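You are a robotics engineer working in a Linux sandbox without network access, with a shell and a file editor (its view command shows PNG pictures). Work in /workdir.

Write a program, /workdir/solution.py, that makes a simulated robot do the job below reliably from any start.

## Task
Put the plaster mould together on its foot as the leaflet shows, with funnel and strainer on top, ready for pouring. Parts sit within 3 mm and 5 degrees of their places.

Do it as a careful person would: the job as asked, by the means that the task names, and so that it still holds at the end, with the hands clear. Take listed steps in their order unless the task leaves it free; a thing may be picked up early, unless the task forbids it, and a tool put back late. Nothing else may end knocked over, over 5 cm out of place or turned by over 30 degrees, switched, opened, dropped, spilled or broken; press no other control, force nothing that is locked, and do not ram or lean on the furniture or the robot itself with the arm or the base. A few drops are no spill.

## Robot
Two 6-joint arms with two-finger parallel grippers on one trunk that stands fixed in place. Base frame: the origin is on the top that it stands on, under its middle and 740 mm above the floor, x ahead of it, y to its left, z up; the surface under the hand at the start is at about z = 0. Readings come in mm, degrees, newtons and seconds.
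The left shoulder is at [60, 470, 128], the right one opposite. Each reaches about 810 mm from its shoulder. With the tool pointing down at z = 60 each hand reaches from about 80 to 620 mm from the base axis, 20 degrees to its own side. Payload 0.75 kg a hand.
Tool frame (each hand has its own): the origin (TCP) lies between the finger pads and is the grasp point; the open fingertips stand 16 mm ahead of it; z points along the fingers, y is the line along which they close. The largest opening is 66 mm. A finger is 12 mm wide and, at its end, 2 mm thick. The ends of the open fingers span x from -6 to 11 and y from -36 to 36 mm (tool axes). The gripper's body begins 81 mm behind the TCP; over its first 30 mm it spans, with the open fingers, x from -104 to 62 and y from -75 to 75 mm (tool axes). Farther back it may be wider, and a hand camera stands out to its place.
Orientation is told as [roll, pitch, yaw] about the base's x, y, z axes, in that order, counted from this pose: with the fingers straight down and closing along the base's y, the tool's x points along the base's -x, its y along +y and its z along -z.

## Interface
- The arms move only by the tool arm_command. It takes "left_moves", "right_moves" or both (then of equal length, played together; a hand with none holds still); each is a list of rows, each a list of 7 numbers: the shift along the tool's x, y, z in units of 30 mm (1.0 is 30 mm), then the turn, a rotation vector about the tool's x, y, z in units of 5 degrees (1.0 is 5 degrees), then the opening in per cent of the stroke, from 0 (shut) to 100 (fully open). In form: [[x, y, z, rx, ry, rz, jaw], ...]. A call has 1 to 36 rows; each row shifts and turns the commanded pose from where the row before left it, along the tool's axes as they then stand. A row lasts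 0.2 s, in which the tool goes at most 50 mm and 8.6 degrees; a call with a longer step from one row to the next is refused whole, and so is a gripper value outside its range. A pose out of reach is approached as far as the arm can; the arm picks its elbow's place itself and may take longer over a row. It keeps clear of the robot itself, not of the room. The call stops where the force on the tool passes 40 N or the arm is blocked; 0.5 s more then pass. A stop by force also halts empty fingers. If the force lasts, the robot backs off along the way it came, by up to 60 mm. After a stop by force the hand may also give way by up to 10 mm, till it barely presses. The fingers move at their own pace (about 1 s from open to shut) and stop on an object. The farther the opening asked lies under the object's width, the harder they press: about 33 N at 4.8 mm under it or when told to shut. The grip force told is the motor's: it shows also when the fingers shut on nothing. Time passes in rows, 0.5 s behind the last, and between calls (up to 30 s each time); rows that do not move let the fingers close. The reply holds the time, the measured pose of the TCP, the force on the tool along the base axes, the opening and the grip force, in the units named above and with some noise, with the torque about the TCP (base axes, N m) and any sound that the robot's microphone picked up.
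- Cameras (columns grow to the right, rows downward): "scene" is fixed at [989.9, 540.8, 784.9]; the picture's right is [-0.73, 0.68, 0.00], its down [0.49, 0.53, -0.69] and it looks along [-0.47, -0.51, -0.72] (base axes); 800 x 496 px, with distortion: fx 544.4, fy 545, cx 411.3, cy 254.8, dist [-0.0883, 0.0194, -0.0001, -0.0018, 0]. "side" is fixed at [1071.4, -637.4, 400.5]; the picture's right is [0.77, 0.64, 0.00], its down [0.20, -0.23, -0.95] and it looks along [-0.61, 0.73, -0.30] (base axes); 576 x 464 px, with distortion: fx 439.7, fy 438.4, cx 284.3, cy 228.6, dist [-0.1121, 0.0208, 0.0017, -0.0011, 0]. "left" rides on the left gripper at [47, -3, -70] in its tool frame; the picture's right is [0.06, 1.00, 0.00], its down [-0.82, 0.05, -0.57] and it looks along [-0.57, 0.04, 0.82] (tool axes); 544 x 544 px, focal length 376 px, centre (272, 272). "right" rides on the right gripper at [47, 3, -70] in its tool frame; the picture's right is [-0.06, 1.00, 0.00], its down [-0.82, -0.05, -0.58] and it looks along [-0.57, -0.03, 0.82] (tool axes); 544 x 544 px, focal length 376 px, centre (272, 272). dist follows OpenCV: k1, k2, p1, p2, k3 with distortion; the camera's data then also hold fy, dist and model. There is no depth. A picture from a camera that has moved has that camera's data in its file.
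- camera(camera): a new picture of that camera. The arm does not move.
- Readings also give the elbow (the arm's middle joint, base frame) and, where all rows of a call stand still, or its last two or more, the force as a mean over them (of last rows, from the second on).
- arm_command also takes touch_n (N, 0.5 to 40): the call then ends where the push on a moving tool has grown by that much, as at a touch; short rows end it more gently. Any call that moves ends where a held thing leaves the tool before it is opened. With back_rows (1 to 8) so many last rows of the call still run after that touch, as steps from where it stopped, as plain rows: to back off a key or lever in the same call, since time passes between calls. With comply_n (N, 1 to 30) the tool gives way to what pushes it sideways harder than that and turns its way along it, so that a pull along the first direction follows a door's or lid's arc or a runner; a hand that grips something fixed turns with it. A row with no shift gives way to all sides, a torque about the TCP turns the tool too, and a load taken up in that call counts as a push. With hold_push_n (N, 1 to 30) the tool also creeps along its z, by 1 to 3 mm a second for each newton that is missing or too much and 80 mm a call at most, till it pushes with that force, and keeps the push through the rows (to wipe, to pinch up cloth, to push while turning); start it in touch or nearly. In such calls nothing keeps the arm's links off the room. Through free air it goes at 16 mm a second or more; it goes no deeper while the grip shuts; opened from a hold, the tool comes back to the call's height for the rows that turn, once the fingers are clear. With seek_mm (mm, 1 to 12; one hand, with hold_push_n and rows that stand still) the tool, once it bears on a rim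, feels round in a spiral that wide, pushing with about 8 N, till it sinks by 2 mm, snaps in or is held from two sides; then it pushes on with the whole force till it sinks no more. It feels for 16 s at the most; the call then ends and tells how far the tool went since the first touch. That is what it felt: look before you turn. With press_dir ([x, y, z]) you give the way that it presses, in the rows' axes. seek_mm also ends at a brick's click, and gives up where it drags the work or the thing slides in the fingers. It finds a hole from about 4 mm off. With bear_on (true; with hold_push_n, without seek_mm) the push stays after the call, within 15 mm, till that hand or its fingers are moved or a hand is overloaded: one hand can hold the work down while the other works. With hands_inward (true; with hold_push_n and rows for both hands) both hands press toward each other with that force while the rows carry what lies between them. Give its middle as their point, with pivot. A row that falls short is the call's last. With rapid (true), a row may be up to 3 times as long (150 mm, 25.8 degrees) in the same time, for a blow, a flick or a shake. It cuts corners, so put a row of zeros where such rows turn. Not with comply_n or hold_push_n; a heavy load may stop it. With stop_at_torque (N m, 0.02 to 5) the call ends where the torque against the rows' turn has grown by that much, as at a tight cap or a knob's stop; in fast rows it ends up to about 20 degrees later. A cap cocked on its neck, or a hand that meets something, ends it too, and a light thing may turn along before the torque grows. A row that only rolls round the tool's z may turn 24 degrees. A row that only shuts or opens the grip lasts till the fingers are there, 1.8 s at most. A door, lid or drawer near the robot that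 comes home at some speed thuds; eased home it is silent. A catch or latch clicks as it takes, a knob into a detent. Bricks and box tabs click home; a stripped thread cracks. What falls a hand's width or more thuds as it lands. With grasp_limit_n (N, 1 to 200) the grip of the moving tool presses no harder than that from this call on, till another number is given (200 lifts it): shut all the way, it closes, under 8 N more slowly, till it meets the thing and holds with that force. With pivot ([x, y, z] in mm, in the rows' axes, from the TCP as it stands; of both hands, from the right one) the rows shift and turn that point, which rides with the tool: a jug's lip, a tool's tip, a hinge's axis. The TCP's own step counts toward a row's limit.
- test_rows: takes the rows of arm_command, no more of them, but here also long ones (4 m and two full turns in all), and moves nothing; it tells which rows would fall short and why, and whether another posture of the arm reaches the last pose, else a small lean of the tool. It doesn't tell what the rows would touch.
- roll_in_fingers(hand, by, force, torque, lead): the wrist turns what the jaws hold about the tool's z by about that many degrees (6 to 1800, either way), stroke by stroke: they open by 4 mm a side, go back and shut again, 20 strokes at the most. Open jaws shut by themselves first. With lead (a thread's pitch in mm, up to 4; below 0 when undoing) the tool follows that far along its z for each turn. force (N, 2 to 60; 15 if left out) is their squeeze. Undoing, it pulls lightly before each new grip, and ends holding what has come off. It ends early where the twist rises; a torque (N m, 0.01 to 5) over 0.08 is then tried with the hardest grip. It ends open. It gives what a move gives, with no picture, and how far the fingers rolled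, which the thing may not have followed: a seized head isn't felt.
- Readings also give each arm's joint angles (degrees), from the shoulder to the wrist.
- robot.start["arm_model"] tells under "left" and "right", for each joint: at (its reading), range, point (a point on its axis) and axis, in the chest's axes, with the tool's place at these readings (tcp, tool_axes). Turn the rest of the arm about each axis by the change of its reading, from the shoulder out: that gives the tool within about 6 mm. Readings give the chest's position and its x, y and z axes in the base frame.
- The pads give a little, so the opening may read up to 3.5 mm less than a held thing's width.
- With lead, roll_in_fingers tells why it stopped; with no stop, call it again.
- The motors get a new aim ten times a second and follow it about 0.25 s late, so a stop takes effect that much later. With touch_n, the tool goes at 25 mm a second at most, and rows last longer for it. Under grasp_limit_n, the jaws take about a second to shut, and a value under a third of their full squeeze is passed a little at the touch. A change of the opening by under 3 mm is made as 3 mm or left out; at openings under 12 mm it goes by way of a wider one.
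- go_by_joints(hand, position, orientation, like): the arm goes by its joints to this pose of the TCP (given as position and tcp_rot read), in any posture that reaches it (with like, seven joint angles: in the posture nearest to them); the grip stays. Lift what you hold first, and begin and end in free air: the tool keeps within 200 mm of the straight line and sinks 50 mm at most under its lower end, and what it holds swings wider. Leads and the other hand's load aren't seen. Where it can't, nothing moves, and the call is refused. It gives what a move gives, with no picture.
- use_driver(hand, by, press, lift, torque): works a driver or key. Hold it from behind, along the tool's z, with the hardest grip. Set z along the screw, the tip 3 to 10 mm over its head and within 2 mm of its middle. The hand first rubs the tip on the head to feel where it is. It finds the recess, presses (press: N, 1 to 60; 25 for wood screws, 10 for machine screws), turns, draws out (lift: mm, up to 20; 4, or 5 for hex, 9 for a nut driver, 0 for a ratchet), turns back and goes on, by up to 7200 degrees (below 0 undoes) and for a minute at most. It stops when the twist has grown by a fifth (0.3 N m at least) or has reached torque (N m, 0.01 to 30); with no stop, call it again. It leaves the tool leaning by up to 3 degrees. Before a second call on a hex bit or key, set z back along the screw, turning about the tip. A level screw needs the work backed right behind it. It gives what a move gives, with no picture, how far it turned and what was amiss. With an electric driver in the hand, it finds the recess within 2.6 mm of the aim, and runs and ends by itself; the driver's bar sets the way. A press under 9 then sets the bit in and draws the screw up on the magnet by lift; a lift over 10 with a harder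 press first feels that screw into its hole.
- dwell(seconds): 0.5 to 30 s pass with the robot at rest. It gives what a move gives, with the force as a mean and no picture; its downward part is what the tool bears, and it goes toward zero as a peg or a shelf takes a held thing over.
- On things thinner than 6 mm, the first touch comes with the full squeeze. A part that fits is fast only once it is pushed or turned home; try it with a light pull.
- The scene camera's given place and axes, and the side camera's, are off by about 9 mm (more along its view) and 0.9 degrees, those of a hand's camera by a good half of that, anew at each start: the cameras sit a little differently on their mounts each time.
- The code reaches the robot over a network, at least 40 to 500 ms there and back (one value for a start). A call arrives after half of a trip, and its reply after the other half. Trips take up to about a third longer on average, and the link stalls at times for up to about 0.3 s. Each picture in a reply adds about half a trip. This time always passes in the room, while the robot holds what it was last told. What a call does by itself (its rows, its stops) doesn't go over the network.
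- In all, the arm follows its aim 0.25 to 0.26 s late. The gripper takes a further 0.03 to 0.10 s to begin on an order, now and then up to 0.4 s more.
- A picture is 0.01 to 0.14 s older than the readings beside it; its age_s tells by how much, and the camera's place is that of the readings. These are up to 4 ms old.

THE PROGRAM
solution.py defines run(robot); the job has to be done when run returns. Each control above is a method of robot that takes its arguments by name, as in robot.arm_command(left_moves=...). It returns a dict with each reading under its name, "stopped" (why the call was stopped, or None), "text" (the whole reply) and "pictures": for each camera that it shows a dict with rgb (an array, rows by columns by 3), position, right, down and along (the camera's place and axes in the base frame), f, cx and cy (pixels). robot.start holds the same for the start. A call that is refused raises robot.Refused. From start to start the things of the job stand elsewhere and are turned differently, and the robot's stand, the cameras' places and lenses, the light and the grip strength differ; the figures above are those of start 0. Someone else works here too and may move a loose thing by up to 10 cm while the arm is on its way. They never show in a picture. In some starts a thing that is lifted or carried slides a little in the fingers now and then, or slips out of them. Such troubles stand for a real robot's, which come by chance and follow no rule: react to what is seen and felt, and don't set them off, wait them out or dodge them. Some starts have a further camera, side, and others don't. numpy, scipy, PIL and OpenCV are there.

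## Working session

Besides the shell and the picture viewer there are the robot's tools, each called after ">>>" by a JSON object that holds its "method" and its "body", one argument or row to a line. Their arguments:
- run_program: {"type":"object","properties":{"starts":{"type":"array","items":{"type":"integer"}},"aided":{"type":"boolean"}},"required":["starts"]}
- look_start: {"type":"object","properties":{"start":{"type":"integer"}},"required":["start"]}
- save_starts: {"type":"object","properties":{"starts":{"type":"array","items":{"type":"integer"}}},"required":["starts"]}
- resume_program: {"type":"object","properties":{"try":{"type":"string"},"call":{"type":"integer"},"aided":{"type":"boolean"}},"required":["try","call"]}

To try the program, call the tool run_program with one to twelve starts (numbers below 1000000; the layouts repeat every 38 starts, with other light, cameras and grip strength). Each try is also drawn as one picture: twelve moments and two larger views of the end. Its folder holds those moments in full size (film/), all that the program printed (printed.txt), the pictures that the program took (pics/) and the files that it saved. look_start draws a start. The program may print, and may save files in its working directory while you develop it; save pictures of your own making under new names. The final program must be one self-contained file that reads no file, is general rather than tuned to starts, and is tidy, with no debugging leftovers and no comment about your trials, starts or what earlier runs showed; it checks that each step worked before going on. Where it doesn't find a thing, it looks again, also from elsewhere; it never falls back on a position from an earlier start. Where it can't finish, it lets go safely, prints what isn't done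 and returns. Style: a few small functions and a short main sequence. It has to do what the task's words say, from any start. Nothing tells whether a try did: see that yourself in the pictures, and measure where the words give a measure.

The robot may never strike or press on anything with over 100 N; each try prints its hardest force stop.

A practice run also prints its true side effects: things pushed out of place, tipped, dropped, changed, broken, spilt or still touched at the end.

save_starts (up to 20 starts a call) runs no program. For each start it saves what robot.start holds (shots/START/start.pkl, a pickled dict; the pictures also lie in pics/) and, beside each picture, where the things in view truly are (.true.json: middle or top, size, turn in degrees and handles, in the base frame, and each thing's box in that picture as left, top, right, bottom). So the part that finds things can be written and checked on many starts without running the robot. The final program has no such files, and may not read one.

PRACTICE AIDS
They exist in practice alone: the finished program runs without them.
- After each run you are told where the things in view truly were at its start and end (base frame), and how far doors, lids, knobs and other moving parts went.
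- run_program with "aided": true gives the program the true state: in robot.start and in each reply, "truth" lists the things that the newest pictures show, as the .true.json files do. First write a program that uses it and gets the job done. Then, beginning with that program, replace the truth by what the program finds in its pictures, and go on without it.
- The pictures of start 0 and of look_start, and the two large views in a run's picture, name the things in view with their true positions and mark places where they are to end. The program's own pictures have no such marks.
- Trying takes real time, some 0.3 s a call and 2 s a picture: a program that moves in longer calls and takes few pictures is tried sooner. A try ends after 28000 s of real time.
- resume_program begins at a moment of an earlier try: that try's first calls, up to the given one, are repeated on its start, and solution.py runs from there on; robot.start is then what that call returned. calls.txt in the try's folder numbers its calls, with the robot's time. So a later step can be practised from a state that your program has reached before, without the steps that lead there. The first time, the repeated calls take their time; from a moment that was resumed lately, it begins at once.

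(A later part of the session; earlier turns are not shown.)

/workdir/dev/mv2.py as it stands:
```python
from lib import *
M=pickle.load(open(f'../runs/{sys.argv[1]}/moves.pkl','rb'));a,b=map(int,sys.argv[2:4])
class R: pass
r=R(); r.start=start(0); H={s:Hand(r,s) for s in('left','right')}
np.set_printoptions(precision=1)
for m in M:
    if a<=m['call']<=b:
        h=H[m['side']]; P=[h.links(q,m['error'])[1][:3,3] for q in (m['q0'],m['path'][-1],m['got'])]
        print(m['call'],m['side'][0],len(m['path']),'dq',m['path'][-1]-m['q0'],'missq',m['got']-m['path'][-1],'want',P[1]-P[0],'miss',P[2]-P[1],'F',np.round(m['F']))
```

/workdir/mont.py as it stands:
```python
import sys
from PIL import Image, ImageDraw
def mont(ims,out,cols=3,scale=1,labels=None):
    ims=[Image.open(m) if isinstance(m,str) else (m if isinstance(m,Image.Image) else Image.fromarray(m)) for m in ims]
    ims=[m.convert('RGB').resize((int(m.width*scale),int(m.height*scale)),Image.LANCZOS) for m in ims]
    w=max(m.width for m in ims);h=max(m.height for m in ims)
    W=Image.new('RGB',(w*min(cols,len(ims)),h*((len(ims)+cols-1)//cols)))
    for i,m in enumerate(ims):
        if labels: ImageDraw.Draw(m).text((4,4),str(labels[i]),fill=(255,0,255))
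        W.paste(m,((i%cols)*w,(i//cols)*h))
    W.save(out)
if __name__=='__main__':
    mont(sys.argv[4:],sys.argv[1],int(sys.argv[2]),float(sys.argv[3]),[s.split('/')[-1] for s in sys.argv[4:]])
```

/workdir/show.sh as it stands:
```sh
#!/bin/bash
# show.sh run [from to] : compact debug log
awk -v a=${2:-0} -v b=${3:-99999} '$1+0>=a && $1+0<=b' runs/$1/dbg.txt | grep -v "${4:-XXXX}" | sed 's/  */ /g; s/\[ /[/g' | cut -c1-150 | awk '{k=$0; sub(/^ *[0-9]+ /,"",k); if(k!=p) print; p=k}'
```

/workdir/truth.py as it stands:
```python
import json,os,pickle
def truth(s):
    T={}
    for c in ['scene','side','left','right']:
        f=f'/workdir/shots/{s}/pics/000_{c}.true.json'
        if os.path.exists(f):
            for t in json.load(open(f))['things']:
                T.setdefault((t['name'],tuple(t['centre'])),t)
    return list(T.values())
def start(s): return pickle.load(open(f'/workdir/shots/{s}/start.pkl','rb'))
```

```bash
cd /workdir && ./show.sh 037_start232 185 425; ./show.sh 037_start232 765 900 | head -40
```

```text
 191 INJECT drop wall [419.4 -138. 32.1] yaw -92.4 tilt 30.8 [-49.7 -119.1 69. ]
 191 TROUBLE injected: the held thing left the tool call 64
 194 jaw left 66 -> 66.1
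 197 jaw right 0 -> 0.0
 200 jaw right 14 -> 14.0
 205 survey 25 right [-0.2 -0.3 0.4 0.7 -2.7 0.6 -4.5 -10.9 -1.2] ['foot', 'wall', 'funnel', 'wall', 'strainer', 'hoop', 'collar']
 211 survey 26 right [-0. -0.2 0.3 0.7 -2.7 0.7 -3.2 -11.6 -0.9] ['foot', 'wall', 'funnel', 'wall', 'strainer', 'hoop', 'collar', 'wall']
 211 foot [472.5 -21. 0. ] yaw 0.0 tilt 0.0 0.74 est-true [0. 0. -0.1] yaw 0.0 truetilt 0
 211 funnel [458.2 216.5 72.5] yaw 180.0 tilt 179.9 0.83 est-true [-4.4 2.4 -1.6] yaw 0.0 truetilt 180
 211 wall [620.3 -366.8 8.1] yaw 164.7 tilt 0.1 0.88 est-true [-0.8 2.1 -2. ] yaw -0.3 truetilt 0
 211 strainer [343.3 385.1 8.9] yaw 61.7 tilt 7.4 0.69 est-true [0.9 5.9 2.5] yaw -2.3 truetilt 16
 211 hoop [614.1 369.2 7.9] yaw 88.1 tilt 8.6 0.79 est-true [-0.9 -0.6 -2.3] yaw -1.9 truetilt 9
 211 collar [510.6 341.2 9.6] yaw -0.0 tilt 0.0 0.83 est-true [-2. 2.2 -0.2] yaw 0.0 truetilt 0
 211 wall [414.7 -171.2 60.2] yaw -56.9 tilt 89.9 0.85 est-true [1. -0.2 1.1] yaw 62.1 truetilt 90
 211 PLAN wall table right cost 6.52 grip az 53 lean 54 goal [365.6 -14.8 0. ] yaw 150.0 tilt 0.0 call 72
 235 sight 27 wall 0.73 moved [-1.8 -0.2 -1.4 -0.3 0.6 0.2] est-true [-0.8 -0.4 -0.4] yaw -20.9 truetilt 90
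 238 sight 28 wall 0.71 moved [-0.1 0.2 -0.2 0.1 0. -0. ] est-true [-0.8 -0.3 -0.6] yaw -26.9 truetilt 90
 243 sight 29 wall 0.68 moved [0. 0.1 0.1 0. -0. 0. ] est-true [-0.8 -0.1 -0.5] yaw -29.9 truetilt 90
 248 sight 30 wall 0.70 moved [-0.5 -0.7 0.3 -0. -0. -0. ] est-true [-1.3 -0.8 -0.3] yaw -28.2 truetilt 90
 256 jaw right 0 -> 25.2
 259 sight 31 wall 0.80 moved [-1.9 -2.7 1.5 0.9 9.9 3.8] est-true [-0.4 -0.1 -0.8] yaw 124.7 truetilt 91
 259 PLAN wall table right cost 3.39 grip az 53 lean 54 goal [389.6 -80. 0. ] yaw 180.0 tilt 0.0 call 92
 274 sight 32 wall 0.69 moved [-1.9 -0.8 -1. -0.1 0. 0.3] est-true [0.2 -1.2 -1.4] yaw -0.1 truetilt 1
 286 jaw right 35 -> 35.3
 288 PLAN wall seat left cost 1.64 grip az 0 lean 30 goal [472.3 -21.3 20. ] yaw -119.4 tilt 0.0 call 102
 304 sight 33 wall 0.79 moved [4.5 -0.1 11.5 -0.8 -0.6 -0.2] est-true [1.6 -0.6 2.8] yaw 0.0 truetilt 0
 310 sight 34 wall 0.79 moved [0.2 -0.3 -0. 0. 0.1 0. ] est-true [1.7 -0.8 2.8] yaw 0.1 truetilt 0
 314 sight 35 wall 0.80 moved [-0.4 -0.3 -0.2 0. 0. -0. ] est-true [1.3 -1.1 2.6] yaw 0.0 truetilt 0
 317 jaw left 0 -> 30.8
 319 sight 36 wall 0.81 moved [0.1 0.8 -0.5 -0.1 -0.1 0.7] est-true [1.1 -0.2 3.1] yaw 0.9 truetilt 1
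 319 PLAN wall seat left cost 0.03 grip az 0 lean 30 goal [472.3 -21.3 20. ] yaw -119.4 tilt 0.0 call 115
 319 TROUBLE no clear way for the right arm call 115
 324 jaw left 0 -> 30.8
 326 sight 37 wall 0.80 moved [0.6 -0.1 1.5 -0.1 -0.1 -0. ] est-true [1.9 -0.3 2.6] yaw 0.7 truetilt 1
 329 jaw right 35 -> 35.3
 331 jaw right 49 -> 49.3
 334 PLAN wall seat left cost 0.03 grip az 0 lean 30 goal [472.3 -21.3 20. ] yaw -119.4 tilt 0.0 call 121
 334 TROUBLE no clear way for the right arm call 121
 338 jaw left 0 -> 30.8
 340 sight 38 wall 0.81 moved [-0.2 0.2 -1.7 0.1 0. -0.1] est-true [2.1 -0.8 3.1] yaw 0.7 truetilt 0
 343 jaw right 66 -> 66.1
 343 PLAN wall seat left cost 0.05 grip az 0 lean 30 goal [472.3 -21.3 20. ] yaw -119.4 tilt 0.0 call 125
 348 TROUBLE no clear way for the right arm call 126
 367 jaw left 0 -> 30.8
 368 sight 39 wall 0.90 moved [-0.1 -0.2 0.1 -0.1 -0.1 -0.1] est-true [1.4 -0.4 3. ] yaw 0.5 truetilt 1
 371 jaw right 66 -> 66.1
 371 PLAN wall table left cost 2.89 grip az 0 lean 30 goal [380.9 19.1 0. ] yaw 135.0 tilt 0.0 call 130
 383 sight 40 wall 0.78 moved [-0.1 0.4 -0.2 -0.1 -0.1 -0.1] est-true [0.3 -0.6 1.3] yaw 0.8 truetilt 0
 393 jaw left 45 -> 44.8
 396 PLAN wall seat left cost 1.12 grip az 0 lean 30 goal [472.3 -21.3 20. ] yaw -119.4 tilt 0.0 call 139
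 397 sight 41 wall 0.76 moved [0.7 -0.7 2.8 -0.1 -0.1 0.2] est-true [1. -1.5 0.9] yaw 0.9 truetilt 0
 400 sight 42 wall 0.76 moved [-0.4 0.2 -0. -0.1 0. -0.1] est-true [0.6 -1.2 0.9] yaw 0.8 truetilt 0
 402 sight 43 wall 0.81 moved [-0.1 -0.2 -0. 0. -0.1 0. ] est-true [0.5 -1.4 0.9] yaw 0.8 truetilt 0
 406 jaw left 0 -> 30.8
 407 sight 44 wall 0.79 moved [0.3 1. 2.9 -0.4 -0.8 0. ] est-true [0.5 -0.4 0.8] yaw 0.4 truetilt 0
 407 PLAN wall seat left cost 0.00 grip az 0 lean 30 goal [472.3 -21.3 20. ] yaw -119.4 tilt 0.0 call 148
 419 TROUBLE no clear way for the right arm call 150
 767 jaw right 66 -> 66.1
 767 PLAN wall seat left cost 0.04 grip az 0 lean 30 goal [472.3 -21.3 20. ] yaw -119.4 tilt 0.0 call 241
 769 TROUBLE no clear way for the right arm call 242
 787 jaw left 0 -> 30.8
 789 sight 66 wall 0.90 moved [0.1 0.6 -0.2 0. -0. 0. ] est-true [1.5 -0.7 2.9] yaw -0.1 truetilt 1
 792 jaw right 66 -> 66.1
 792 PLAN wall table left cost 3.15 grip az 0 lean 30 goal [368.6 -47.7 0. ] yaw 165.0 tilt 0.0 call 246
 800 sight 67 wall 0.78 moved [-0.5 1.3 -1.5 0.3 0.2 -0.1] est-true [1.2 -0.8 1.9] yaw 0.3 truetilt 1
 811 jaw left 45 -> 44.8
 814 PLAN wall seat left cost 1.33 grip az -17 lean 24 goal [472.3 -21.3 20. ] yaw -119.4 tilt 0.0 call 255
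 825 sight 68 wall 0.84 moved [1.6 -1.2 3.3 -1. -1. 0. ] est-true [2.1 -1.7 2.1] yaw 0.2 truetilt 0
 828 sight 69 wall 0.84 moved [-0.6 0.1 0.4 0.5 0.2 -0. ] est-true [1.5 -1.5 2.5] yaw 0.2 truetilt 0
 830 sight 70 wall 0.91 moved [-0. -0. -0.1 0.5 -0.3 0.1] est-true [1.4 -1.5 2.4] yaw 0.2 truetilt 0
 834 jaw left 0 -> 33.9
 836 sight 71 wall 0.88 moved [0.2 0.9 1.5 -0.4 -1.2 0.5] est-true [1.7 -1.4 2.8] yaw 0.5 truetilt 1
 836 PLAN wall seat left cost 0.46 grip az -17 lean 24 goal [472.3 -21.3 20. ] yaw -119.4 tilt 0.0 call 265
 869 locate 72 right [-0.2 -0.3 0.2 0.9 -2.7 0.5 -3.3 -10.9 -1.3] [0.73, 0.76]
 869 sight 73 wall 0.74 moved [-1.8 0. -5.4 0. 1.4 0.4] est-true [0.8 -0.5 -0. ] yaw 0.8 truetilt 2
 869 at [-58.2 -27.1 40.7] yaw -119.2 tilt 1.6 w 33.9 trim [0. -0.5 0.4 -0.2 -0.2 0. ]
 873 sight 74 wall 0.75 moved [-0.4 0.6 0.9 -0.3 -0.1 0.5] est-true [0.6 -0.2 -0.9] yaw 1.0 truetilt 0
 873 at [-11.6 -9.7 39.2] yaw -119.0 tilt 0.4 w 33.9 trim [-0. -0.6 0.6 -0. -0.5 -0.1]
 875 sight 75 wall 0.79 moved [-0.2 -0.1 -0.1 -0. 0. 0. ] est-true [0.5 0.7 -0.3] yaw 0.7 truetilt 0
 875 at [-0.5 -0.7 35.8] yaw -119.3 tilt 0.5 w 33.9 trim [-0. -0.9 1. -0. -0.8 -0.1]
 879 sight 76 wall 0.80 moved [0.4 -0.2 0.5 -0.1 -0. -0.2] est-true [0.8 -0.5 0.1] yaw 0.1 truetilt 0
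 879 at [0.4 -1.4 20.2] yaw -119.9 tilt 0.2 w 33.9 trim [-0. -0.9 1. -0. -0.8 -0.1]
 882 jaw left 48 -> 47.9
 884 built wall [0.5 1.2 20.1] yaw 121.0 tilt 0.0 0.76 389 est-true [-0.5 -0.6 0. ] yaw 1.0 truetilt 0 
 884 built wall [0.6 -1.2 20.2] yaw -119.6 tilt 0.0 0.81 462 est-true [0.2 -0.4 0.1] yaw 0.4 truetilt 0 
 884 PLAN wall table right cost 4.01 grip az 8 lean 6 goal [330.4 -80. 0. ] yaw 0.0 tilt 0.0 call 282
 895 sight 79 wall 0.83 moved [4.6 -0.7 3.5 -0.1 -0.1 0.8] est-true [3.9 1.3 1.5] yaw 0.5 truetilt 0
 899 sight 80 wall 0.79 moved [0.3 0.1 -0.3 -0. 0.1 0.1] est-true [4.2 1.4 1.2] yaw 0.5 truetilt 0
```

```bash
cd /workdir && cat src/55_grips.py
```

```text
# ---------------------------------------------------------------- choosing grips and routes

# A grip's poses are the tool's in the part's frame: on closing, once it holds, and on the way in.
Grip = namedtuple("Grip", "pose held width opening lead_in cost seats")
Route = namedtuple("Route", "cost hand grip path kind")
NO_ROUTE, cost_of = Route(np.inf, None, None, None, None), attrgetter("cost")
STAND_OFF, LIFT = 45, 25
DETOUR_COST, SECOND_DETOUR_COST, DEAD_END_COST = 1.5, 6, 20


def pinches(frames, leans, depth, width, cost=0.0, seats=True):
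    """Grips that come along the z of each frame, close along its y and lean about that. The
    fingertips go depth beyond the frame's origin."""
    poses = [(frame @ turn("y", lean) @ turn("z", flip) @ shift(-3.6, 0, depth - 16), lean)
             for frame in frames for lean in leans for flip in (0, 180)]
    return [Grip(pose, pose, width, min(width + 16, FULL_OPENING), pose @ shift(z=-26), cost + (lean / 30) ** 2, seats)
            for pose, lean in poses]


def across(azimuth, radius, z):
    """A frame that looks down on a part and closes along its radius."""
    return turn("z", azimuth) @ shift(radius, 0, z) @ turn("x", 180) @ turn("z", 90)


def astride(azimuth, radius, z):
    """A frame that looks down on a lug or handle and closes across it."""
    return turn("z", azimuth) @ shift(radius, 0, z) @ turn("y", 180)


def edge_grips(side, roll, depth):
    """Grips for a wall on its back: they come down steeply on one edge, and it rolls into line."""
    frame, cost = across(45 * side, 41.5, 37), roll / 20 + (6 - depth) / 3
    grips = pinches([frame @ turn("y", 90 * side)], range(-60, 61, 12), depth, 19, cost, seats=False)
    steeper = nudged(np.eye(4), np.array([0, 0, 0, 0, 0, roll * side]), frame[:3, 3])
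    return [grip._replace(pose=steeper @ grip.pose, lead_in=steeper @ grip.lead_in, opening=40) for grip in grips]


def scoop_grips(end, width, cost):
    """Grips for a wall on its face: one fingertip slides along the table and under one of its ends,
    which tips up into line."""
    tip = shift(11.4, 0, 45) @ end @ shift(z=30.5)
    grips = pinches([tip @ turn("y", 31) @ across(0, FULL_OPENING / 2, 0)], [0], 0, width, cost, seats=False)
    held = pinches([tip @ across(0, width / 2 + 5.5, 0)], [0], 0, width)
    return [grip._replace(held=level.pose, lead_in=shift(*apply(end, (3, 0, 18))) @ grip.pose, opening=FULL_OPENING)
            for grip, level in zip(grips, held)]


FLIP = turn("x", 180)
SCOOPS = scoop_grips(np.eye(4), 31, 5) + scoop_grips(FLIP, 33, 6)
DRAGS = [grip for roll in (-24, -12, 0, 12, 24) for z in (18, 36, 54) for grip in pinches(
    [turn("z", roll) @ shift(46, 0, z) @ turn("y", -90)], range(-45, 46, 15), 0, 46, abs(roll) / 20 + abs(z - 36) / 50)]
GRIPS = {
    WALL: [grip for a in range(-14, 15, 7) for lean in range(-42, 43, 6)
           for grip in pinches([across(a, 30.6, 83)], [lean], 11.5 - (lean / 27) ** 2, 33, (a / 20) ** 2)]
    + [grip for side in (-1, 1) for roll, depth in ((0, 6), (15, 6), (28, 6), (33, 1))
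       for grip in edge_grips(side, roll, depth)] + SCOOPS,
    HOOP: pinches([astride(a, 63, 9) for a in (0, 180)], range(-9, 55, 9), 3, 13.5)
    + pinches([across(a, 49.2, 18) for a in (45, 90, 135, 225, 270, 315)], (-20, 0, 20), 9, 2.4, 2, seats=False),
    COLLAR: pinches([across(a, 0, 20) for a in range(0, 360, 15)], (0, 12, 24, 36, 48), 4, 58)
    + pinches([across(a, 0, 17) @ FLIP for a in range(0, 360, 15)], (0, 24, 48, 70, 90), 4, 58, seats=False),
    FUNNEL: pinches([across(a, 39, 60) for a in range(0, 360, 30)], range(-48, 49, 12), 6, 4)
    + pinches([across(a, 0, 9) @ FLIP for a in range(0, 360, 30)], (0, 20, 40, 60, 80), 4, 26.8, seats=False),
    STRAINER: pinches([astride(0, 58, 18)], range(-36, 55, 9), 3, 11.8)
    + pinches([across(a, 37.7, 14) for a in range(60, 301, 60)], (-20, 0, 20), 7, 11, 2, seats=False)
    + pinches([astride(0, 82, 17) @ FLIP], range(-45, 46, 15), 2, 11.8, seats=False),
}


def grip_costs(hand, shape, paths, grips, obstacles, slack=0):
    """What it costs to bring a shape along each of the paths by each of the grips; inf where the
    hand cannot follow a path, or has no room at its end. A hand that has made its grip is allowed
    more slack."""
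    slack += 4 * bool(hand.load)
    grasps, openings = np.array([grip.pose for grip in grips]), np.array([grip.opening for grip in grips])
    poses, *before = np.swapaxes(paths, 0, 1)[::-1, :, None]
    tools = poses @ grasps
    joints = hand.joints(np.array([tools, tools @ shift(z=-STAND_OFF), *(pose @ grasps for pose in before)]))
    margin = joint_margin(joints).min(0)
    floors = (poses[..., 2, :3] @ shape.hull.T).min(-1) + poses[..., 2, 3]
    tips = tools[..., 2, :] @ (3.6, 0, 16, 1) - 5 * abs(tools[..., 2, 0]) - (openings / 2 + 2) * abs(tools[..., 2, 1])
    costs = np.where((margin > -slack) & (tips > floors - 1 - slack / 2), np.maximum(0, 1 - margin / 12), np.inf)
    rows, columns = np.nonzero(np.isfinite(costs))
    bare = copy.copy(hand)
    bare.load = None
    for first in range(0, len(rows), 100):
        row, column = rows[first:first + 100], columns[first:first + 100]
        gap = np.minimum(*(clearance(bare, stage[row, column], openings[column], obstacles) for stage in joints[:2]))
        costs[row, column] += np.where(gap > 4 - slack, np.maximum(0, 1 - gap / 20), np.inf)
    return costs


def cheapest(hand, shape, paths, grips, costs, obstacles):
    """For each path, the cheapest of the grips with their costs that also serves for it, and that cost."""
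    usable = np.flatnonzero(np.isfinite(costs))
    if not len(usable):
        return [None] * len(paths), np.full(len(paths), np.inf)
    held = [grips[k]._replace(pose=grips[k].held) for k in usable]
    totals = grip_costs(hand, shape, paths, held, obstacles) + costs[usable]
    return [grips[k] for k in usable[totals.argmin(1)]], totals.min(1)


def from_above(pose):
    return [shift(z=LIFT) @ pose, pose]


def stages(bench, thing, kind):
    """The poses in which a thing may change grips, the nearest to the mould first: level or upright
    in the air, at rest on the bare table, or put aside in any way."""
    shape = thing.shape
    if kind == "air":
        places = [(x, bench.middle + y, z) for x in (400, 470) for y in (-170, -90, 0, 90, 170) for z in (160, 230)]
        turns = [turn("z", yaw) @ turn("y", 90) @ turn("z", spin)
                 for yaw in (-110, -70, 70, 110) for spin in (0, 90, 180, 270)]
        turns += [turn("z", yaw) for yaw in range(0, 360, 30)]
    else:
        places = sorted(bench.spots)
        rests = [thing.pose, np.eye(4), *shape.rests] if kind == "aside" else shape.rests[:1]
        turns = [turn("z", yaw) @ shape.grounded(rest) for rest in rests for yaw in range(0, 360, 15 * len(rests))]
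    others, chosen = bench.obstacles(None, [thing])[:, :3], []
    room = norm(apply(turns[0], shape.hull)[:, :2], axis=1).max() + 16
    for place in sorted(places, key=lambda place: norm(place - bench.foot.pivot) + 0.3 * norm(place - thing.pivot)):
        gap = norm((others - place)[:, :2], axis=1)[others[:, 2] > place[2] - 70].min(initial=999)
        if gap > room and all(norm(np.subtract(place, old)) > 35 for old in chosen):
            chosen.append(place)
    return [shift(*place) @ pose for place in chosen[:20] for pose in turns]


def onward(route, shape, finishes, obstacles):
    """What it costs to take a shape on from the end of a route. finishes tells, for each hand, what
    each grip costs from there."""
    if route.kind == "air":
        taker, giver = route.hand.other, arm_points(route.hand, route.path[-1] @ route.grip.held)
        return cheapest(taker, shape, [route.path], GRIPS[shape], finishes[taker], np.vstack([obstacles, giver]))[1][0]
    return min(DEAD_END_COST, *(cheapest(hand, shape, [route.path], GRIPS[shape], costs, obstacles)[1][0]
                                for hand, costs in finishes.items()))


def detour(bench, thing, kind, starts, finishes):
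    """The cheapest route to a change of grips. starts holds each hand's grips and what they cost so far."""
    paths, obstacles = [from_above(pose) for pose in stages(bench, thing, kind)], bench.obstacles(None, [thing])
    extra = DETOUR_COST + np.linspace(0, 0.7, len(paths)) + bench.whims(len(paths))
    best, routes = NO_ROUTE, []
    for hand, grips, costs in starts if paths else ():
        chosen, totals = cheapest(hand, thing.shape, paths, grips, costs, obstacles)
        routes += [Route(cost, hand, grip, path, kind) for cost, grip, path in zip(totals + extra, chosen, paths)]
    for route in sorted(routes, key=cost_of):
        if route.cost + min(DEAD_END_COST, *(costs.min() for costs in finishes.values())) < best.cost:
            total = route.cost + onward(route, thing.shape, finishes, obstacles)
            best = min(best, route._replace(cost=total), key=cost_of)
    return best


def lying_costs(bench, lies, floor, obstacles):
    """What it costs to scoop up a wall that lies on its face at each x, y and yaw."""
    poses = np.array([[shift(x, y, floor) @ turn("z", yaw) @ WALL.rests[2]] for x, y, yaw in lies])
    return np.min([grip_costs(hand, WALL, poses, SCOOPS, obstacles) for hand in bench.hands], (0, 2))


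def awkwardness(bench, thing, lies, obstacles):
    """How ill each x, y and yaw suits a wall on its face: at worst, how far it is from one that suits."""
    spots = sorted(bench.spots, key=lambda spot: norm(thing.pivot - spot))[:80:2]
    goals = np.array([(x, y, yaw) for x, y, _ in spots for yaw in range(0, 360, 15)])
    ways = goals - lies[:, None]
    onwards = norm(ways[..., :2], axis=2) / 50 + abs(wrap(ways[..., 2])) / 30 + lying_costs(bench, goals, 0, obstacles)
    return np.minimum(onwards.min(1).clip(0, 20) + 1.5, lying_costs(bench, lies, floor_under(thing), obstacles))


def harmless(path, obstacles):
    """Whether a lying wall comes no closer to the obstacles along a path than is safe or than it is."""
    gaps = [box_gap(apply(inv(pose), obstacles[:, :3])[:, 1:], (-44, 0), (44, 90)).min() for pose in path]
    return min(gaps) > min(gaps[0] - 1, 5)


def drags(bench, thing):
    """Each hand's route that drags a wall on its face toward where it can be scooped up."""
    obstacles, yaw = surroundings(bench, thing, bench.hands[0]), bearing(-thing.pose[:3, 2])
    moves = np.array([(*apply(turn("z", yaw + way + bend * length / 2), (length, 0, 0)), 0, 0, bend * length)
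                      for way in range(0, 360, 30) for length in (40, 70) for bend in (-1, -0.5, 0, 0.5, 1)])
    paths = np.array([[nudged(thing.pose, share * move, thing.pivot) for share in np.linspace(0, 1, 7)]
                      for move in moves])
    safe = [harmless(path, obstacles) for path in paths]
    lies = [(*thing.pivot[:2], yaw) + share * move[[0, 1, 5]] for move in moves[safe] for share in (0.6, 0.8, 0.95)]
    effort = awkwardness(bench, thing, np.array(lies), obstacles).reshape(-1, 3).sum(1) + bench.whims(sum(safe))
    paths = paths[safe]
    for hand in bench.hands:
        rolls = hand.joints(paths[:, [0, -1], None] @ np.array([grip.pose for grip in DRAGS]))[..., 5]
        before = grip_costs(hand, WALL, [from_above(thing.pose)], DRAGS, obstacles) + [grip.cost for grip in DRAGS]
        during = np.maximum(*(grip_costs(hand, WALL, part, DRAGS, obstacles) for part in (paths[:, :4], paths)))
        costs = np.where(abs(rolls[:, 1] - rolls[:, 0]) < 180, before + during + effort[:, None], np.inf)
        path, grip = np.unravel_index(costs.argmin(), costs.shape)
        yield Route(costs.min(), hand, DRAGS[grip], paths[path], "drag")


def floor_under(thing):
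    return apply(thing.pose, thing.shape.hull)[:, 2].min()


def on_mould(bench, thing):
    return thing in bench.loose and norm((thing.pivot - bench.foot.pivot)[:2]) < 50


def surroundings(bench, thing, hand):
    """What to keep clear of in gripping a thing, its neighbours in more detail. A wall that lies on
    the table is gripped so low that the boards count too."""
    skip = [thing, *bench.built] if on_mould(bench, thing) else [thing]
    groups = [bench.obstacles(hand if hand.other.load else None, skip)]
    groups += [roomy(apply(other.pose, other.shape.dense), 0) for other in bench.things
               if other not in skip and norm(other.pivot - thing.pivot) < 140]
    floor = floor_under(thing)
    if thing.shape is WALL and tilt_of(thing.pose) > 45 and floor < BOARD_TOP / 2:
        groups += [(x, y, floor + BOARD_TOP, 0) for x, y, _ in bench.boards if norm(thing.pivot[:2] - (x, y)) < 220]
    return np.vstack(groups)


def drops(bench, grips, seat):
    """For each grip, how far over the seat a part has to be let go for the fingers to stay clear of
    the mould; inf if that is too far."""
    skin = np.vstack([apply(inv(seat) @ place_of(bench, thing), thing.shape.skin) for thing in bench.built[-2:]])

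    def clear(grip, drop):
        return not Gripper(grip.width, 0).contains(apply(inv(shift(z=drop - 1) @ grip.held), skin)).any()

    return np.array([next((drop for drop in (0, 1.5, 3) if grip.seats and clear(grip, drop)), np.inf)
                     for grip in grips])


def plan(bench, thing, paths, kinds=("seat", "table", "air"), handing_over=False):
    """The cheapest route for a thing: by one of the paths into its seat, or to a change of grips."""
    shape, grips, beside = thing.shape, GRIPS[thing.shape], bench.obstacles(None, [thing, *bench.built])
    own = np.array([grip.cost for grip in grips]) + bench.whims(len(grips))
    holders, routes = [hand for hand in bench.hands if hand.load is thing], [NO_ROUTE]
    misfit = drops(bench, grips, paths[0][-1]) / 2
    if holders and not handing_over:
        starts = [(hand, [hand.grip._replace(held=hand.grasp)], np.zeros(1)) for hand in holders]
        misfit_now = drops(bench, [holders[0].grip], paths[0][-1]) / 2
    else:
        misfit_now, lift = misfit, [from_above(thing.pose)]
        starts = [(hand, grips, own + grip_costs(hand, shape, lift, grips, surroundings(bench, thing, hand))[0])
                  for hand in bench.hands if not hand.load]
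    for kind in kinds:
        if kind == "seat":
            for hand, choice, costs in starts:
                chosen, totals = cheapest(hand, shape, paths, choice, costs + misfit_now, beside)
                routes.append(Route(totals.min(), hand, chosen[totals.argmin()], paths[totals.argmin()], kind))
        else:
            most = SECOND_DETOUR_COST if kind == "air" else np.inf
            finishes = {hand: own + misfit + grip_costs(hand, shape, paths, grips, beside).min(0, initial=most)
                        for hand in bench.hands}
            routes.append(detour(bench, thing, kind, starts, finishes))
        best = min(routes, key=cost_of)
        if best.cost < (3 + bench.setbacks / 2 if kind == "seat" and not holders else DEAD_END_COST):
            break
    if not best.hand and not holders and shape is WALL and thing.pose[2, 0] > 0.75 and bench.spots:
        routes += drags(bench, thing)
    return min(routes, key=cost_of)
```

```bash
cd /workdir && cat src/70_skills.py
```

```text
# ---------------------------------------------------------------- taking and placing

def holds(hand):
    return hand.width > max(0.6, hand.grip.width / 2 - 2)


def check_hold(hand):
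    if not holds(hand):
        raise Trouble(f"the {hand.load.shape.name} is not in the fingers")


def close_in(bench, hand, thing, grip):
    """Brings the open fingers round a thing, under the hand's own camera."""
    hand.opening = FULL_OPENING
    travel(bench, hand, thing.pose @ grip.pose @ shift(z=-STAND_OFF))
    expected = thing.pivot
    for reach, stage in ((25, grip.lead_in), (8, grip.pose), (3, grip.pose), (3, grip.pose)):
        seen = sight(bench, hand.view(), thing, reach) and thing.score > 0.56 - 0.04 * bench.setbacks
        if not seen or norm(thing.pivot - expected) > 22 + 4 * bench.setbacks:
            bench.forget(thing)
            raise Trouble(f"the {thing.shape.name} is not where it was")
        if np.isinf(grip_costs(hand, thing.shape, [[thing.pose]], [grip], surroundings(bench, thing, hand), 6)):
            raise Trouble(f"the {thing.shape.name} does not lie as it seemed")
        if norm((thing.pose @ grip.pose - hand.pose)[:3, 3]) < 2:
            break
        hand.opening = grip.opening if stage is grip.pose else FULL_OPENING
        hand.settle(thing.pose @ stage)


def take(bench, hand, thing, grip):
    """Grips a thing and lifts it, or takes it over from the other hand."""
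    close_in(bench, hand, thing, grip)
    grasp = inv(thing.pose) @ hand.pose @ inv(grip.pose) @ grip.held
    hand.set_opening(0)
    hand.load, hand.grip, hand.grasp = thing, grip, grasp
    check_hold(hand)
    if hand.other.load is thing:
        let_go(hand.other)
    else:
        hand.slide(shift(z=LIFT if grip.held is grip.pose else 3 * LIFT) @ hand.pose)
    check_hold(hand)
    see_hold(bench, hand, hand.view(), *((5, 4) if grip.held is grip.pose else (15, 12)))


def let_go(hand):
    hand.set_opening(min(hand.width + 14, FULL_OPENING))
    hand.load = None
    hand.slide(hand.pose @ shift(z=-STAND_OFF), pace=8)


def set_down(bench, hand, path):
    """Stands the load on the table, lowering it till the arm no longer follows."""
    travel(bench, hand, path[0] @ hand.grasp)
    check_hold(hand)
    see_hold(bench, hand, hand.view(), 8)
    hand.settle(shift(z=11) @ path[-1] @ hand.grasp, 2)
    if hand.load.pose[2, 3] > path[-1][2, 3] + 21:
        bench.spots -= spots_near(bench, hand.load.pivot, 70)
        raise Trouble(f"something lies where the {hand.load.shape.name} is to stand")
    for height in range(3, -22, -4):
        tool = shift(z=height) @ path[-1] @ hand.grasp
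        hand.slide(tool, pace=3, free=False)
        if hand.pose[2, 3] > tool[2, 3] + 5:
            break
    let_go(hand)


def drag(bench, thing, route):
    """Moves a wall that lies on its face, pressing on it with the fingertips astride its back."""
    hand = route.hand
    close_in(bench, hand, thing, route.grip)
    bench.forget(thing)
    pressing = thing.pose @ shift(-19) @ route.grip.pose
    hand.slide(pressing, pace=4, free=False)
    move = step_between(route.path[0], route.path[-1], thing.pivot)
    hand.follow(hand.joints(np.array([nudged(pressing, share * move, thing.pivot) for share in eased(24)])), free=False)
    hand.opening = FULL_OPENING
    hand.slide(shift(z=STAND_OFF) @ hand.pose)


def miss(thing, goal):
    """How far a part is from the goal, in the goal's axes: mm at its middle, then degrees."""
    step = step_between(np.eye(4), inv(goal) @ thing.pose, thing.shape.middle)
    if not thing.shape.spin:
        step[3:] = np.degrees(np.cross(UP, (inv(goal) @ thing.pose)[:3, 2]))
    return step


def steer(bench, hand, goal, within):
    """Brings the load to a pose in free air, under the other hand's camera."""
    for attempt in range(7):
        if joint_margin(hand.joints(goal @ hand.grasp)) < -6:
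            break
        hand.settle(goal @ hand.grasp)
        check_hold(hand)
        watch(bench, hand, 6)
        if norm(miss(hand.load, goal) * [1, 1, 0.3, 0.7, 0.7, 0.6]) < within + 0.15 * attempt:
            return
    raise Trouble(f"the {hand.load.shape.name} cannot be brought over its seat")


def lower_in(bench, hand, seat, depth):
    """Lowers the load into its seat, which holds it once it is within depth of the bottom. Where it
    comes down off centre or is caught on the rim, it is raised a little and centred anew."""
    push, lead = 1.0, np.zeros(2)
    for attempt in range(6):
        hand.slide(seat @ shift(*lead, -push) @ hand.grasp, pace=3, free=False)
        check_hold(hand)
        watch(bench, hand, 6)
        off = miss(hand.load, seat)
        centred = norm(off[:2]) < 1.6 + 0.3 * attempt and norm(off[3:]) < 2.5 + 0.5 * attempt
        if centred and off[2] < (min(2.5, depth) if attempt < 3 else depth):
            return
        if centred and off[2] < max(depth, 5):
            push = min(push + min(off[2], 4), 9)
        else:
            push, lead = min(push + 1, 4), np.clip(lead - 0.5 * off[:2], -1.5, 1.5)
            steer(bench, hand, shift(z=off[2] + 4) @ seat, 1.4)
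    raise Trouble(f"the {hand.load.shape.name} does not go into its seat")


def fit_in(bench, hand, path, step):
    """Brings the load along the path into its seat while the other hand watches, and lets go."""
    thing, seat = hand.load, path[-1]
    tools = [pose @ hand.grasp for pose in (path[-2], path[0], seat)] + [seat @ hand.grasp @ shift(z=-STAND_OFF)]
    if norm(miss(thing, seat)[:2]) < 10 and norm(miss(thing, seat)[3:]) < 25:
        path = [thing.pose, *path[-2:]]
    else:
        travel(bench, hand, path[0] @ hand.grasp)
    hand.other.opening = FULL_OPENING
    travel(bench, hand.other, *viewpoints(bench, hand.other, Thing(thing.shape, path[-2]), tools))
    locate(bench, hand.other, 25)
    check_hold(hand)
    watch(bench, hand, 20)
    for pose in path[1:-1]:
        steer(bench, hand, pose, 1.4 if pose is path[-2] else 2.6)
    drop = drops(bench, [hand.grip], seat)[0]
    lower_in(bench, hand, shift(z=drop) @ seat, step.depth - drop)
    thing.step = step
    bench.built.append(thing)
    bench.checked = False
    let_go(hand)
    thing.pose = shift(z=seat[2, 3] - thing.pose[2, 3]) @ thing.pose


def back_off(bench, hand):
    """Frees a hand from where trouble left it. A load is lifted, or forgotten if it is gone."""
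    hand.set_opening(hand.opening)
    if hand.load and not holds(hand):
        thing, hand.load = hand.load, None
        bench.forget(thing)
    if hand.load:
        if hand.pose[2, 3] < 240:
            hand.slide(shift(z=LIFT) @ hand.pose, free=False)
        see_hold(bench, hand, hand.view(), 10)
    elif hand.opening < FULL_OPENING or clearance(hand, hand.posture[None], hand.width, bench.obstacles(hand))[0] < 12:
        let_go(hand)
        hand.opening = FULL_OPENING
```

```bash
cd /workdir/dev && python mv2.py 037_start232 100 152 | cut -c1-190; cat lib.py | head -80
```

```text
100 r 5 dq [ 0.1  0.9  0.1 -0.  -0.4 -0.5] missq [-0.2 -0.8  0.1  0.5  0.3  0.6] want [-0.9  0.1 -8.1] miss [ 1.2 -0.1  7.9] F [-7. -6. 11.]
102 r 8 dq [-3.4  1.2 -7.8 -1.   6.8  2.6] missq [ 0.1  0.3 -0.5  0.1  0.4 -0.1] want [ 30.9 -19.6  26.2] miss [0.  0.9 0.5] F [-14.  -7.   2.]
104 l 70 dq [-30.1 -11.8   8.1  42.7 -11.9 196.9] missq [-0.2  0.3  0.3  0.6  0.1 -0.2] want [-179.2 -115.2   -6.9] miss [-1.3  1.4 -5.2] F [-10.  13.  -1.]
106 l 4 dq [-0.   1.5 -2.  -0.7 -1.1  0.5] missq [ 0.1  0.2 -0.1  0.4  0.2 -0.4] want [  5.2 -10.1  -0. ] miss [ 1.1  1.2 -1.8] F [-8. 13. -1.]
107 l 3 dq [-0.1 -0.2  0.1 -0.4 -0.2  0.4] missq [-0.   0.1 -0.1  0.2 -0.4 -0.3] want [-1.1 -1.2  1.8] miss [ 1.5 -0.9 -0.2] F [ 10. -13.  -0.]
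108 l 3 dq [ 0.  -0.1  0.1 -0.2  0.4  0.3] missq [ 0.   0.   0.  -0.3 -0.1  0.3] want [-1.5  0.9  0.2] miss [-0.5 -0.5 -0.2] F [ 11. -15.  -1.]
110 l 5 dq [-0.8  3.6 -2.   0.2 -1.7 -0.6] missq [ 0.  -0.2  0.4  0.1 -0.1  0.4] want [  0.9 -12.9 -22.2] miss [-0.3  1.5 -0.6] F [-8. 13. -1.]
111 l 3 dq [-0.   0.2 -0.4 -0.1  0.1 -0.4] missq [ 0.  -0.1  0.4  0.  -0.3 -0.1] want [ 0.3 -1.5  0.6] miss [-0.   0.9 -1. ] F [-11.  14.  -0.]
114 l 5 dq [ 0.  -1.1 -2.9  1.   3.8 -1.7] missq [ 0.   0.6  0.5  0.  -0.3 -0.1] want [ 0. -0. 25.] miss [ 0.   1.2 -8.6] F [ 2. -2. -9.]
117 l 5 dq [ 0.  -0.8 -3.5  0.8  4.  -1.6] missq [-0.   0.4  0.  -0.1  0.2  0.1] want [-0. -0. 25.] miss [-0.9  0.3 -4.3] F [ 2. -2. -9.]
121 r 8 dq [ -3.2   3.1 -11.2   0.1   7.8   3.8] missq [ 0.2  0.3 -0.7  0.1  0.4  0.2] want [ 31.  -19.5  26.1] miss [-0.4  1.5  0.7] F [-17.  -7.  -1.]
123 l 5 dq [ 0.  -0.3 -4.3  0.7  4.3 -1.6] missq [-0.  -0.1  0.3  0.  -0.  -0.1] want [ 0. -0. 25.] miss [-0.5  0.8 -1.6] F [-0. -0. -7.]
126 l 16 dq [ -6.5   4.2  -2.4  35.3  -2.3 -74.8] missq [-0.   0.4 -0.6 -0.4  0.3  0.4] want [ 42.    6.8 -26.2] miss [-0.7 -1.6 -1.1] F [-6. 13. -5.]
128 l 5 dq [ 0.   0.1 -5.  -0.6  4.7  1.5] missq [-0.  -0.1  0.2  0.1  0.2 -0.3] want [ 0. -0. 25.] miss [-0.7  1.  -0.5] F [-10.  19.  -6.]
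132 l 46 dq [ 19.   -9.   24.7 -46.4  12.  133.2] missq [-0.  -0.6  0.4  0.2  0.   0.1] want [-43.2 115.2 -46.1] miss [-1.1  1.2  2.6] F [-1.  0.  1.]
134 l 4 dq [ 0.   1.4  0.9 -0.4 -1.8  0.9] missq [-0.   0.1 -0.6  0.   0.2  0. ] want [  1.3  -1.7 -16.3] miss [ 1.2 -1.3  1.6] F [ 2. -2.  3.]
135 l 6 dq [ 0.   0.3  1.4 -0.2 -1.3  0.6] missq [-0.1  0.3 -0.7  0.1  0.2 -0.1] want [-1.2  1.3 -9.6] miss [ 1.6 -1.7  1.1] F [ 1. -1.  3.]
136 l 4 dq [ 0.1 -0.   1.1 -0.2 -0.7  0.4] missq [-0.   0.  -0.6  0.2  0.2 -0.3] want [-1.6  1.7 -5.1] miss [ 1.5 -1.1  2.4] F [ 8. -8. -0.]
137 l 5 dq [ 0.   0.2  1.  -0.3 -0.7  0.6] missq [ 0.  -0.4 -0.5 -0.   0.1 -0.8] want [-1.5  1.1 -6.4] miss [ 1.8 -1.4  5.8] F [-3.  2.  7.]
139 l 8 dq [ 2.5 -1.7 -4.7  0.8  6.8 -1.1] missq [ 0.1 -0.1 -0.5  0.1  0.3 -0.2] want [15.7 15.9 39.1] miss [ 1.4 -0.2  3.6] F [-2.  1. -6.]
140 l 3 dq [ 0.1 -0.3  1.3 -0.4 -0.8  0.5] missq [-0.  -0.1 -0.2  0.2 -0.2 -0.3] want [-2.   1.  -3.8] miss [ 1.4 -0.7  1.3] F [ 15. -11.   0.]
142 l 4 dq [-1.   0.6  2.  -0.5 -2.5  0.4] missq [-0.   0.  -0.2 -0.1 -0.   0.1] want [ -7.4  -6.7 -14.9] miss [ 0.5 -0.7  0.7] F [2. 0. 4.]
144 l 5 dq [-1.5  1.1  2.8 -0.5 -3.8  0.6] missq [-0.  -0.4  0.5 -0.  -0.4  0. ] want [ -9.8  -8.5 -23.3] miss [-0.6  0.2  1.1] F [ 3. -2.  4.]
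147 l 5 dq [ 0.  -1.4 -2.6  0.5  3.4 -2.1] missq [ 0.   0.2  0.8  0.1 -0.3 -0.1] want [-0.  0. 25.] miss [-1.3  1.9 -5.7] F [ 1. -1. -9.]
150 l 43 dq [ -18.9    8.4  -20.    48.1  -16.5 -134.8] missq [-0.2  0.5 -0.1 -0.1  0.4 -0.2] want [  46.4 -113.6   27.1] miss [-2.1 -0.6 -5.3] F [-11.  19.  -6.]
152 l 5 dq [-0.  -0.  -4.7 -0.6  4.5  1.5] missq [ 0.1 -0.2  0.4 -0.3 -0.3  0.4] want [-0.  0. 25.] miss [-0.1  0.4 -0.2] F [-6. 10. -8.]
import sys,glob,pickle,time
sys.path.insert(0,'/workdir')
from truth import truth,start
from mont import mont
for f in sorted(glob.glob('/workdir/src/[1-9]*.py')): exec(compile(open(f).read(),f,'exec'))
SH={'mould foot':(FOOT,(0,0,15),0),'mould wall':(WALL,(12.6,25.2,45),60),'mould hoop':(HOOP,(0,0,9),0),'pouring collar':(COLLAR,(0,0,15.25),0),'slip funnel':(FUNNEL,(0,0,32),0),'slip strainer':(STRAINER,(26,0,10.5),0)}
def tthing(t):
    sh,c,y=SH[t['name']]
    R=turn('z',t['yaw'])@turn('x',180 if t['tilt']>170 else 0)
    return Thing(sh,shift(*t['centre'])@R@shift(*-np.array(c))@turn('z',y))
def tthings(tr,flat=True): return [tthing(t) for t in tr if t['name'] in SH and (not flat or t['tilt'] in(0,180))]
def overlay(view,things,size=None,crop=True,col=(0,255,0)):
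    U=[view.project(apply(t.pose,visible_edges(view,t,things)[:,:3])) for t in things];uv=np.vstack(U)
    if size and crop and len(uv): c=(uv.min(0)+uv.max(0))/2;k=size/((uv.max(0)-uv.min(0)).max()+24);S=(size,size)
    else: k=(size or view.size[0])/view.size[0];c=(view.size-1)/2;S=tuple((view.size*k).astype(int).tolist())
    o=np.array(S)/2-k*c
    im=cv2.warpAffine(view.rgb,np.array([[k,0,o[0]],[0,k,o[1]]]),S,flags=cv2.INTER_CUBIC)
    for q in uv*k+o: cv2.circle(im,tuple(np.round(q*16).astype(int).tolist()),11,col,-1,cv2.LINE_AA,4)
    return im
def readpose(r,side): return shift(*r[side+'_position'])@make_pose(Rotation.from_euler('xyz',r[side+'_tcp_rot'],degrees=True).as_matrix()@np.diag([-1.,1,-1]),(0,0,0))
np.set_printoptions(suppress=True,linewidth=200,precision=2)
def load_log(run):
    return pickle.load(open(f'/workdir/runs/{run}/log.pkl','rb'))
def log_view(run,e):
    f=[None]+sorted([x for x in glob.glob(f'/workdir/runs/{run}/pics/*.png') if '/000_' not in x],key=lambda x:int(x.split('/')[-1].split('_')[0]))
    v=View(dict(e['meta'],rgb=cv2.imread(f[e['n']])[...,::-1])); v.pose=e['pose'];v.doubt=e.get('doubt');v.number=e['n']
    v.blockers=[Thing(Gripper(w,m),p) for w,m,p in e['blockers']]; return v
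SHAPES={s.name:s for s in (FOOT,WALL,HOOP,COLLAR,FUNNEL,STRAINER)}
def survey_views():
    for s,rgb,pose,focus,centre,bl in pickle.load(open('/workdir/dev/survey_views.pkl','rb')):
        v=View(dict(rgb=rgb,f=focus[0],cx=centre[0]+.5,cy=centre[1]+.5,right=pose[:3,0],down=pose[:3,1],along=pose[:3,2],position=pose[:3,3]));v.blockers=[Thing(Gripper(w,m),p) for w,m,p in bl];yield s,v
def bench_at(run,n):
    """A Bench as it stood at view n of a run."""
    L=[e for e in load_log(run) if e['n']<=n]; e=L[-1]; M=[m for m in pickle.load(open(f'/workdir/runs/{run}/moves.pkl','rb')) if m['call']<=e['call']]
    class Rb: pass
    rb=Rb(); rb.start=start(int(run.split('start')[1])%38); b=Bench(rb)
    b.things=[Thing(SHAPES[t[0]],t[1]) for t in e['things']]
    b.built=sorted([t for t,x in zip(b.things,e['things']) if x[2]],key=lambda t:round(t.pose[2,3]/5)); b.middle=b.foot.pose[1,3]
    for t in b.built[1:]: t.step=min([s for s in STEPS if s.shape is t.shape],key=lambda s:min(norm(p-t.pose) for p in places(b,s)))
    b.spots={(x,y,0) for x in range(340,661,20) for y in range(-560,561,20) if abs(y-b.middle)<130}
    for h in b.hands:
        x=[x for x in L if x['side']==h.side][-1]; m=[m for m in M if m['side']==h.side][-1]; h.error,h.mount=x['error'],x['mount']; p=m['read']
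        h.reading=dict(h.reading);h.reading[h.side+'_position']=p[:3,3];h.reading[h.side+'_tcp_rot']=Rotation.from_matrix(p[:3,:3]*[-1,1,-1]).as_euler('xyz',degrees=True)
        for t,y in zip(b.things,e['things']):
            if y[3 if h.side==e['side'] else 4]:
                h.load=t; h.grasp=inv(t.pose)@h.pose; h.grip=min(GRIPS[t.shape],key=lambda g:norm((g.held-h.grasp)*[30,30,30,1])); h.reading[h.side+'_width']=h.grip.width
    return b
def say(r): return 'none' if not r.hand else '%s %s %.2f az %.0f lean %.0f goal %s'%(r.kind,r.hand.side,r.cost,bearing(r.grip.pose[:3,3]),180-tilt_of(r.grip.pose),r.path[-1][:3,3].round())
```

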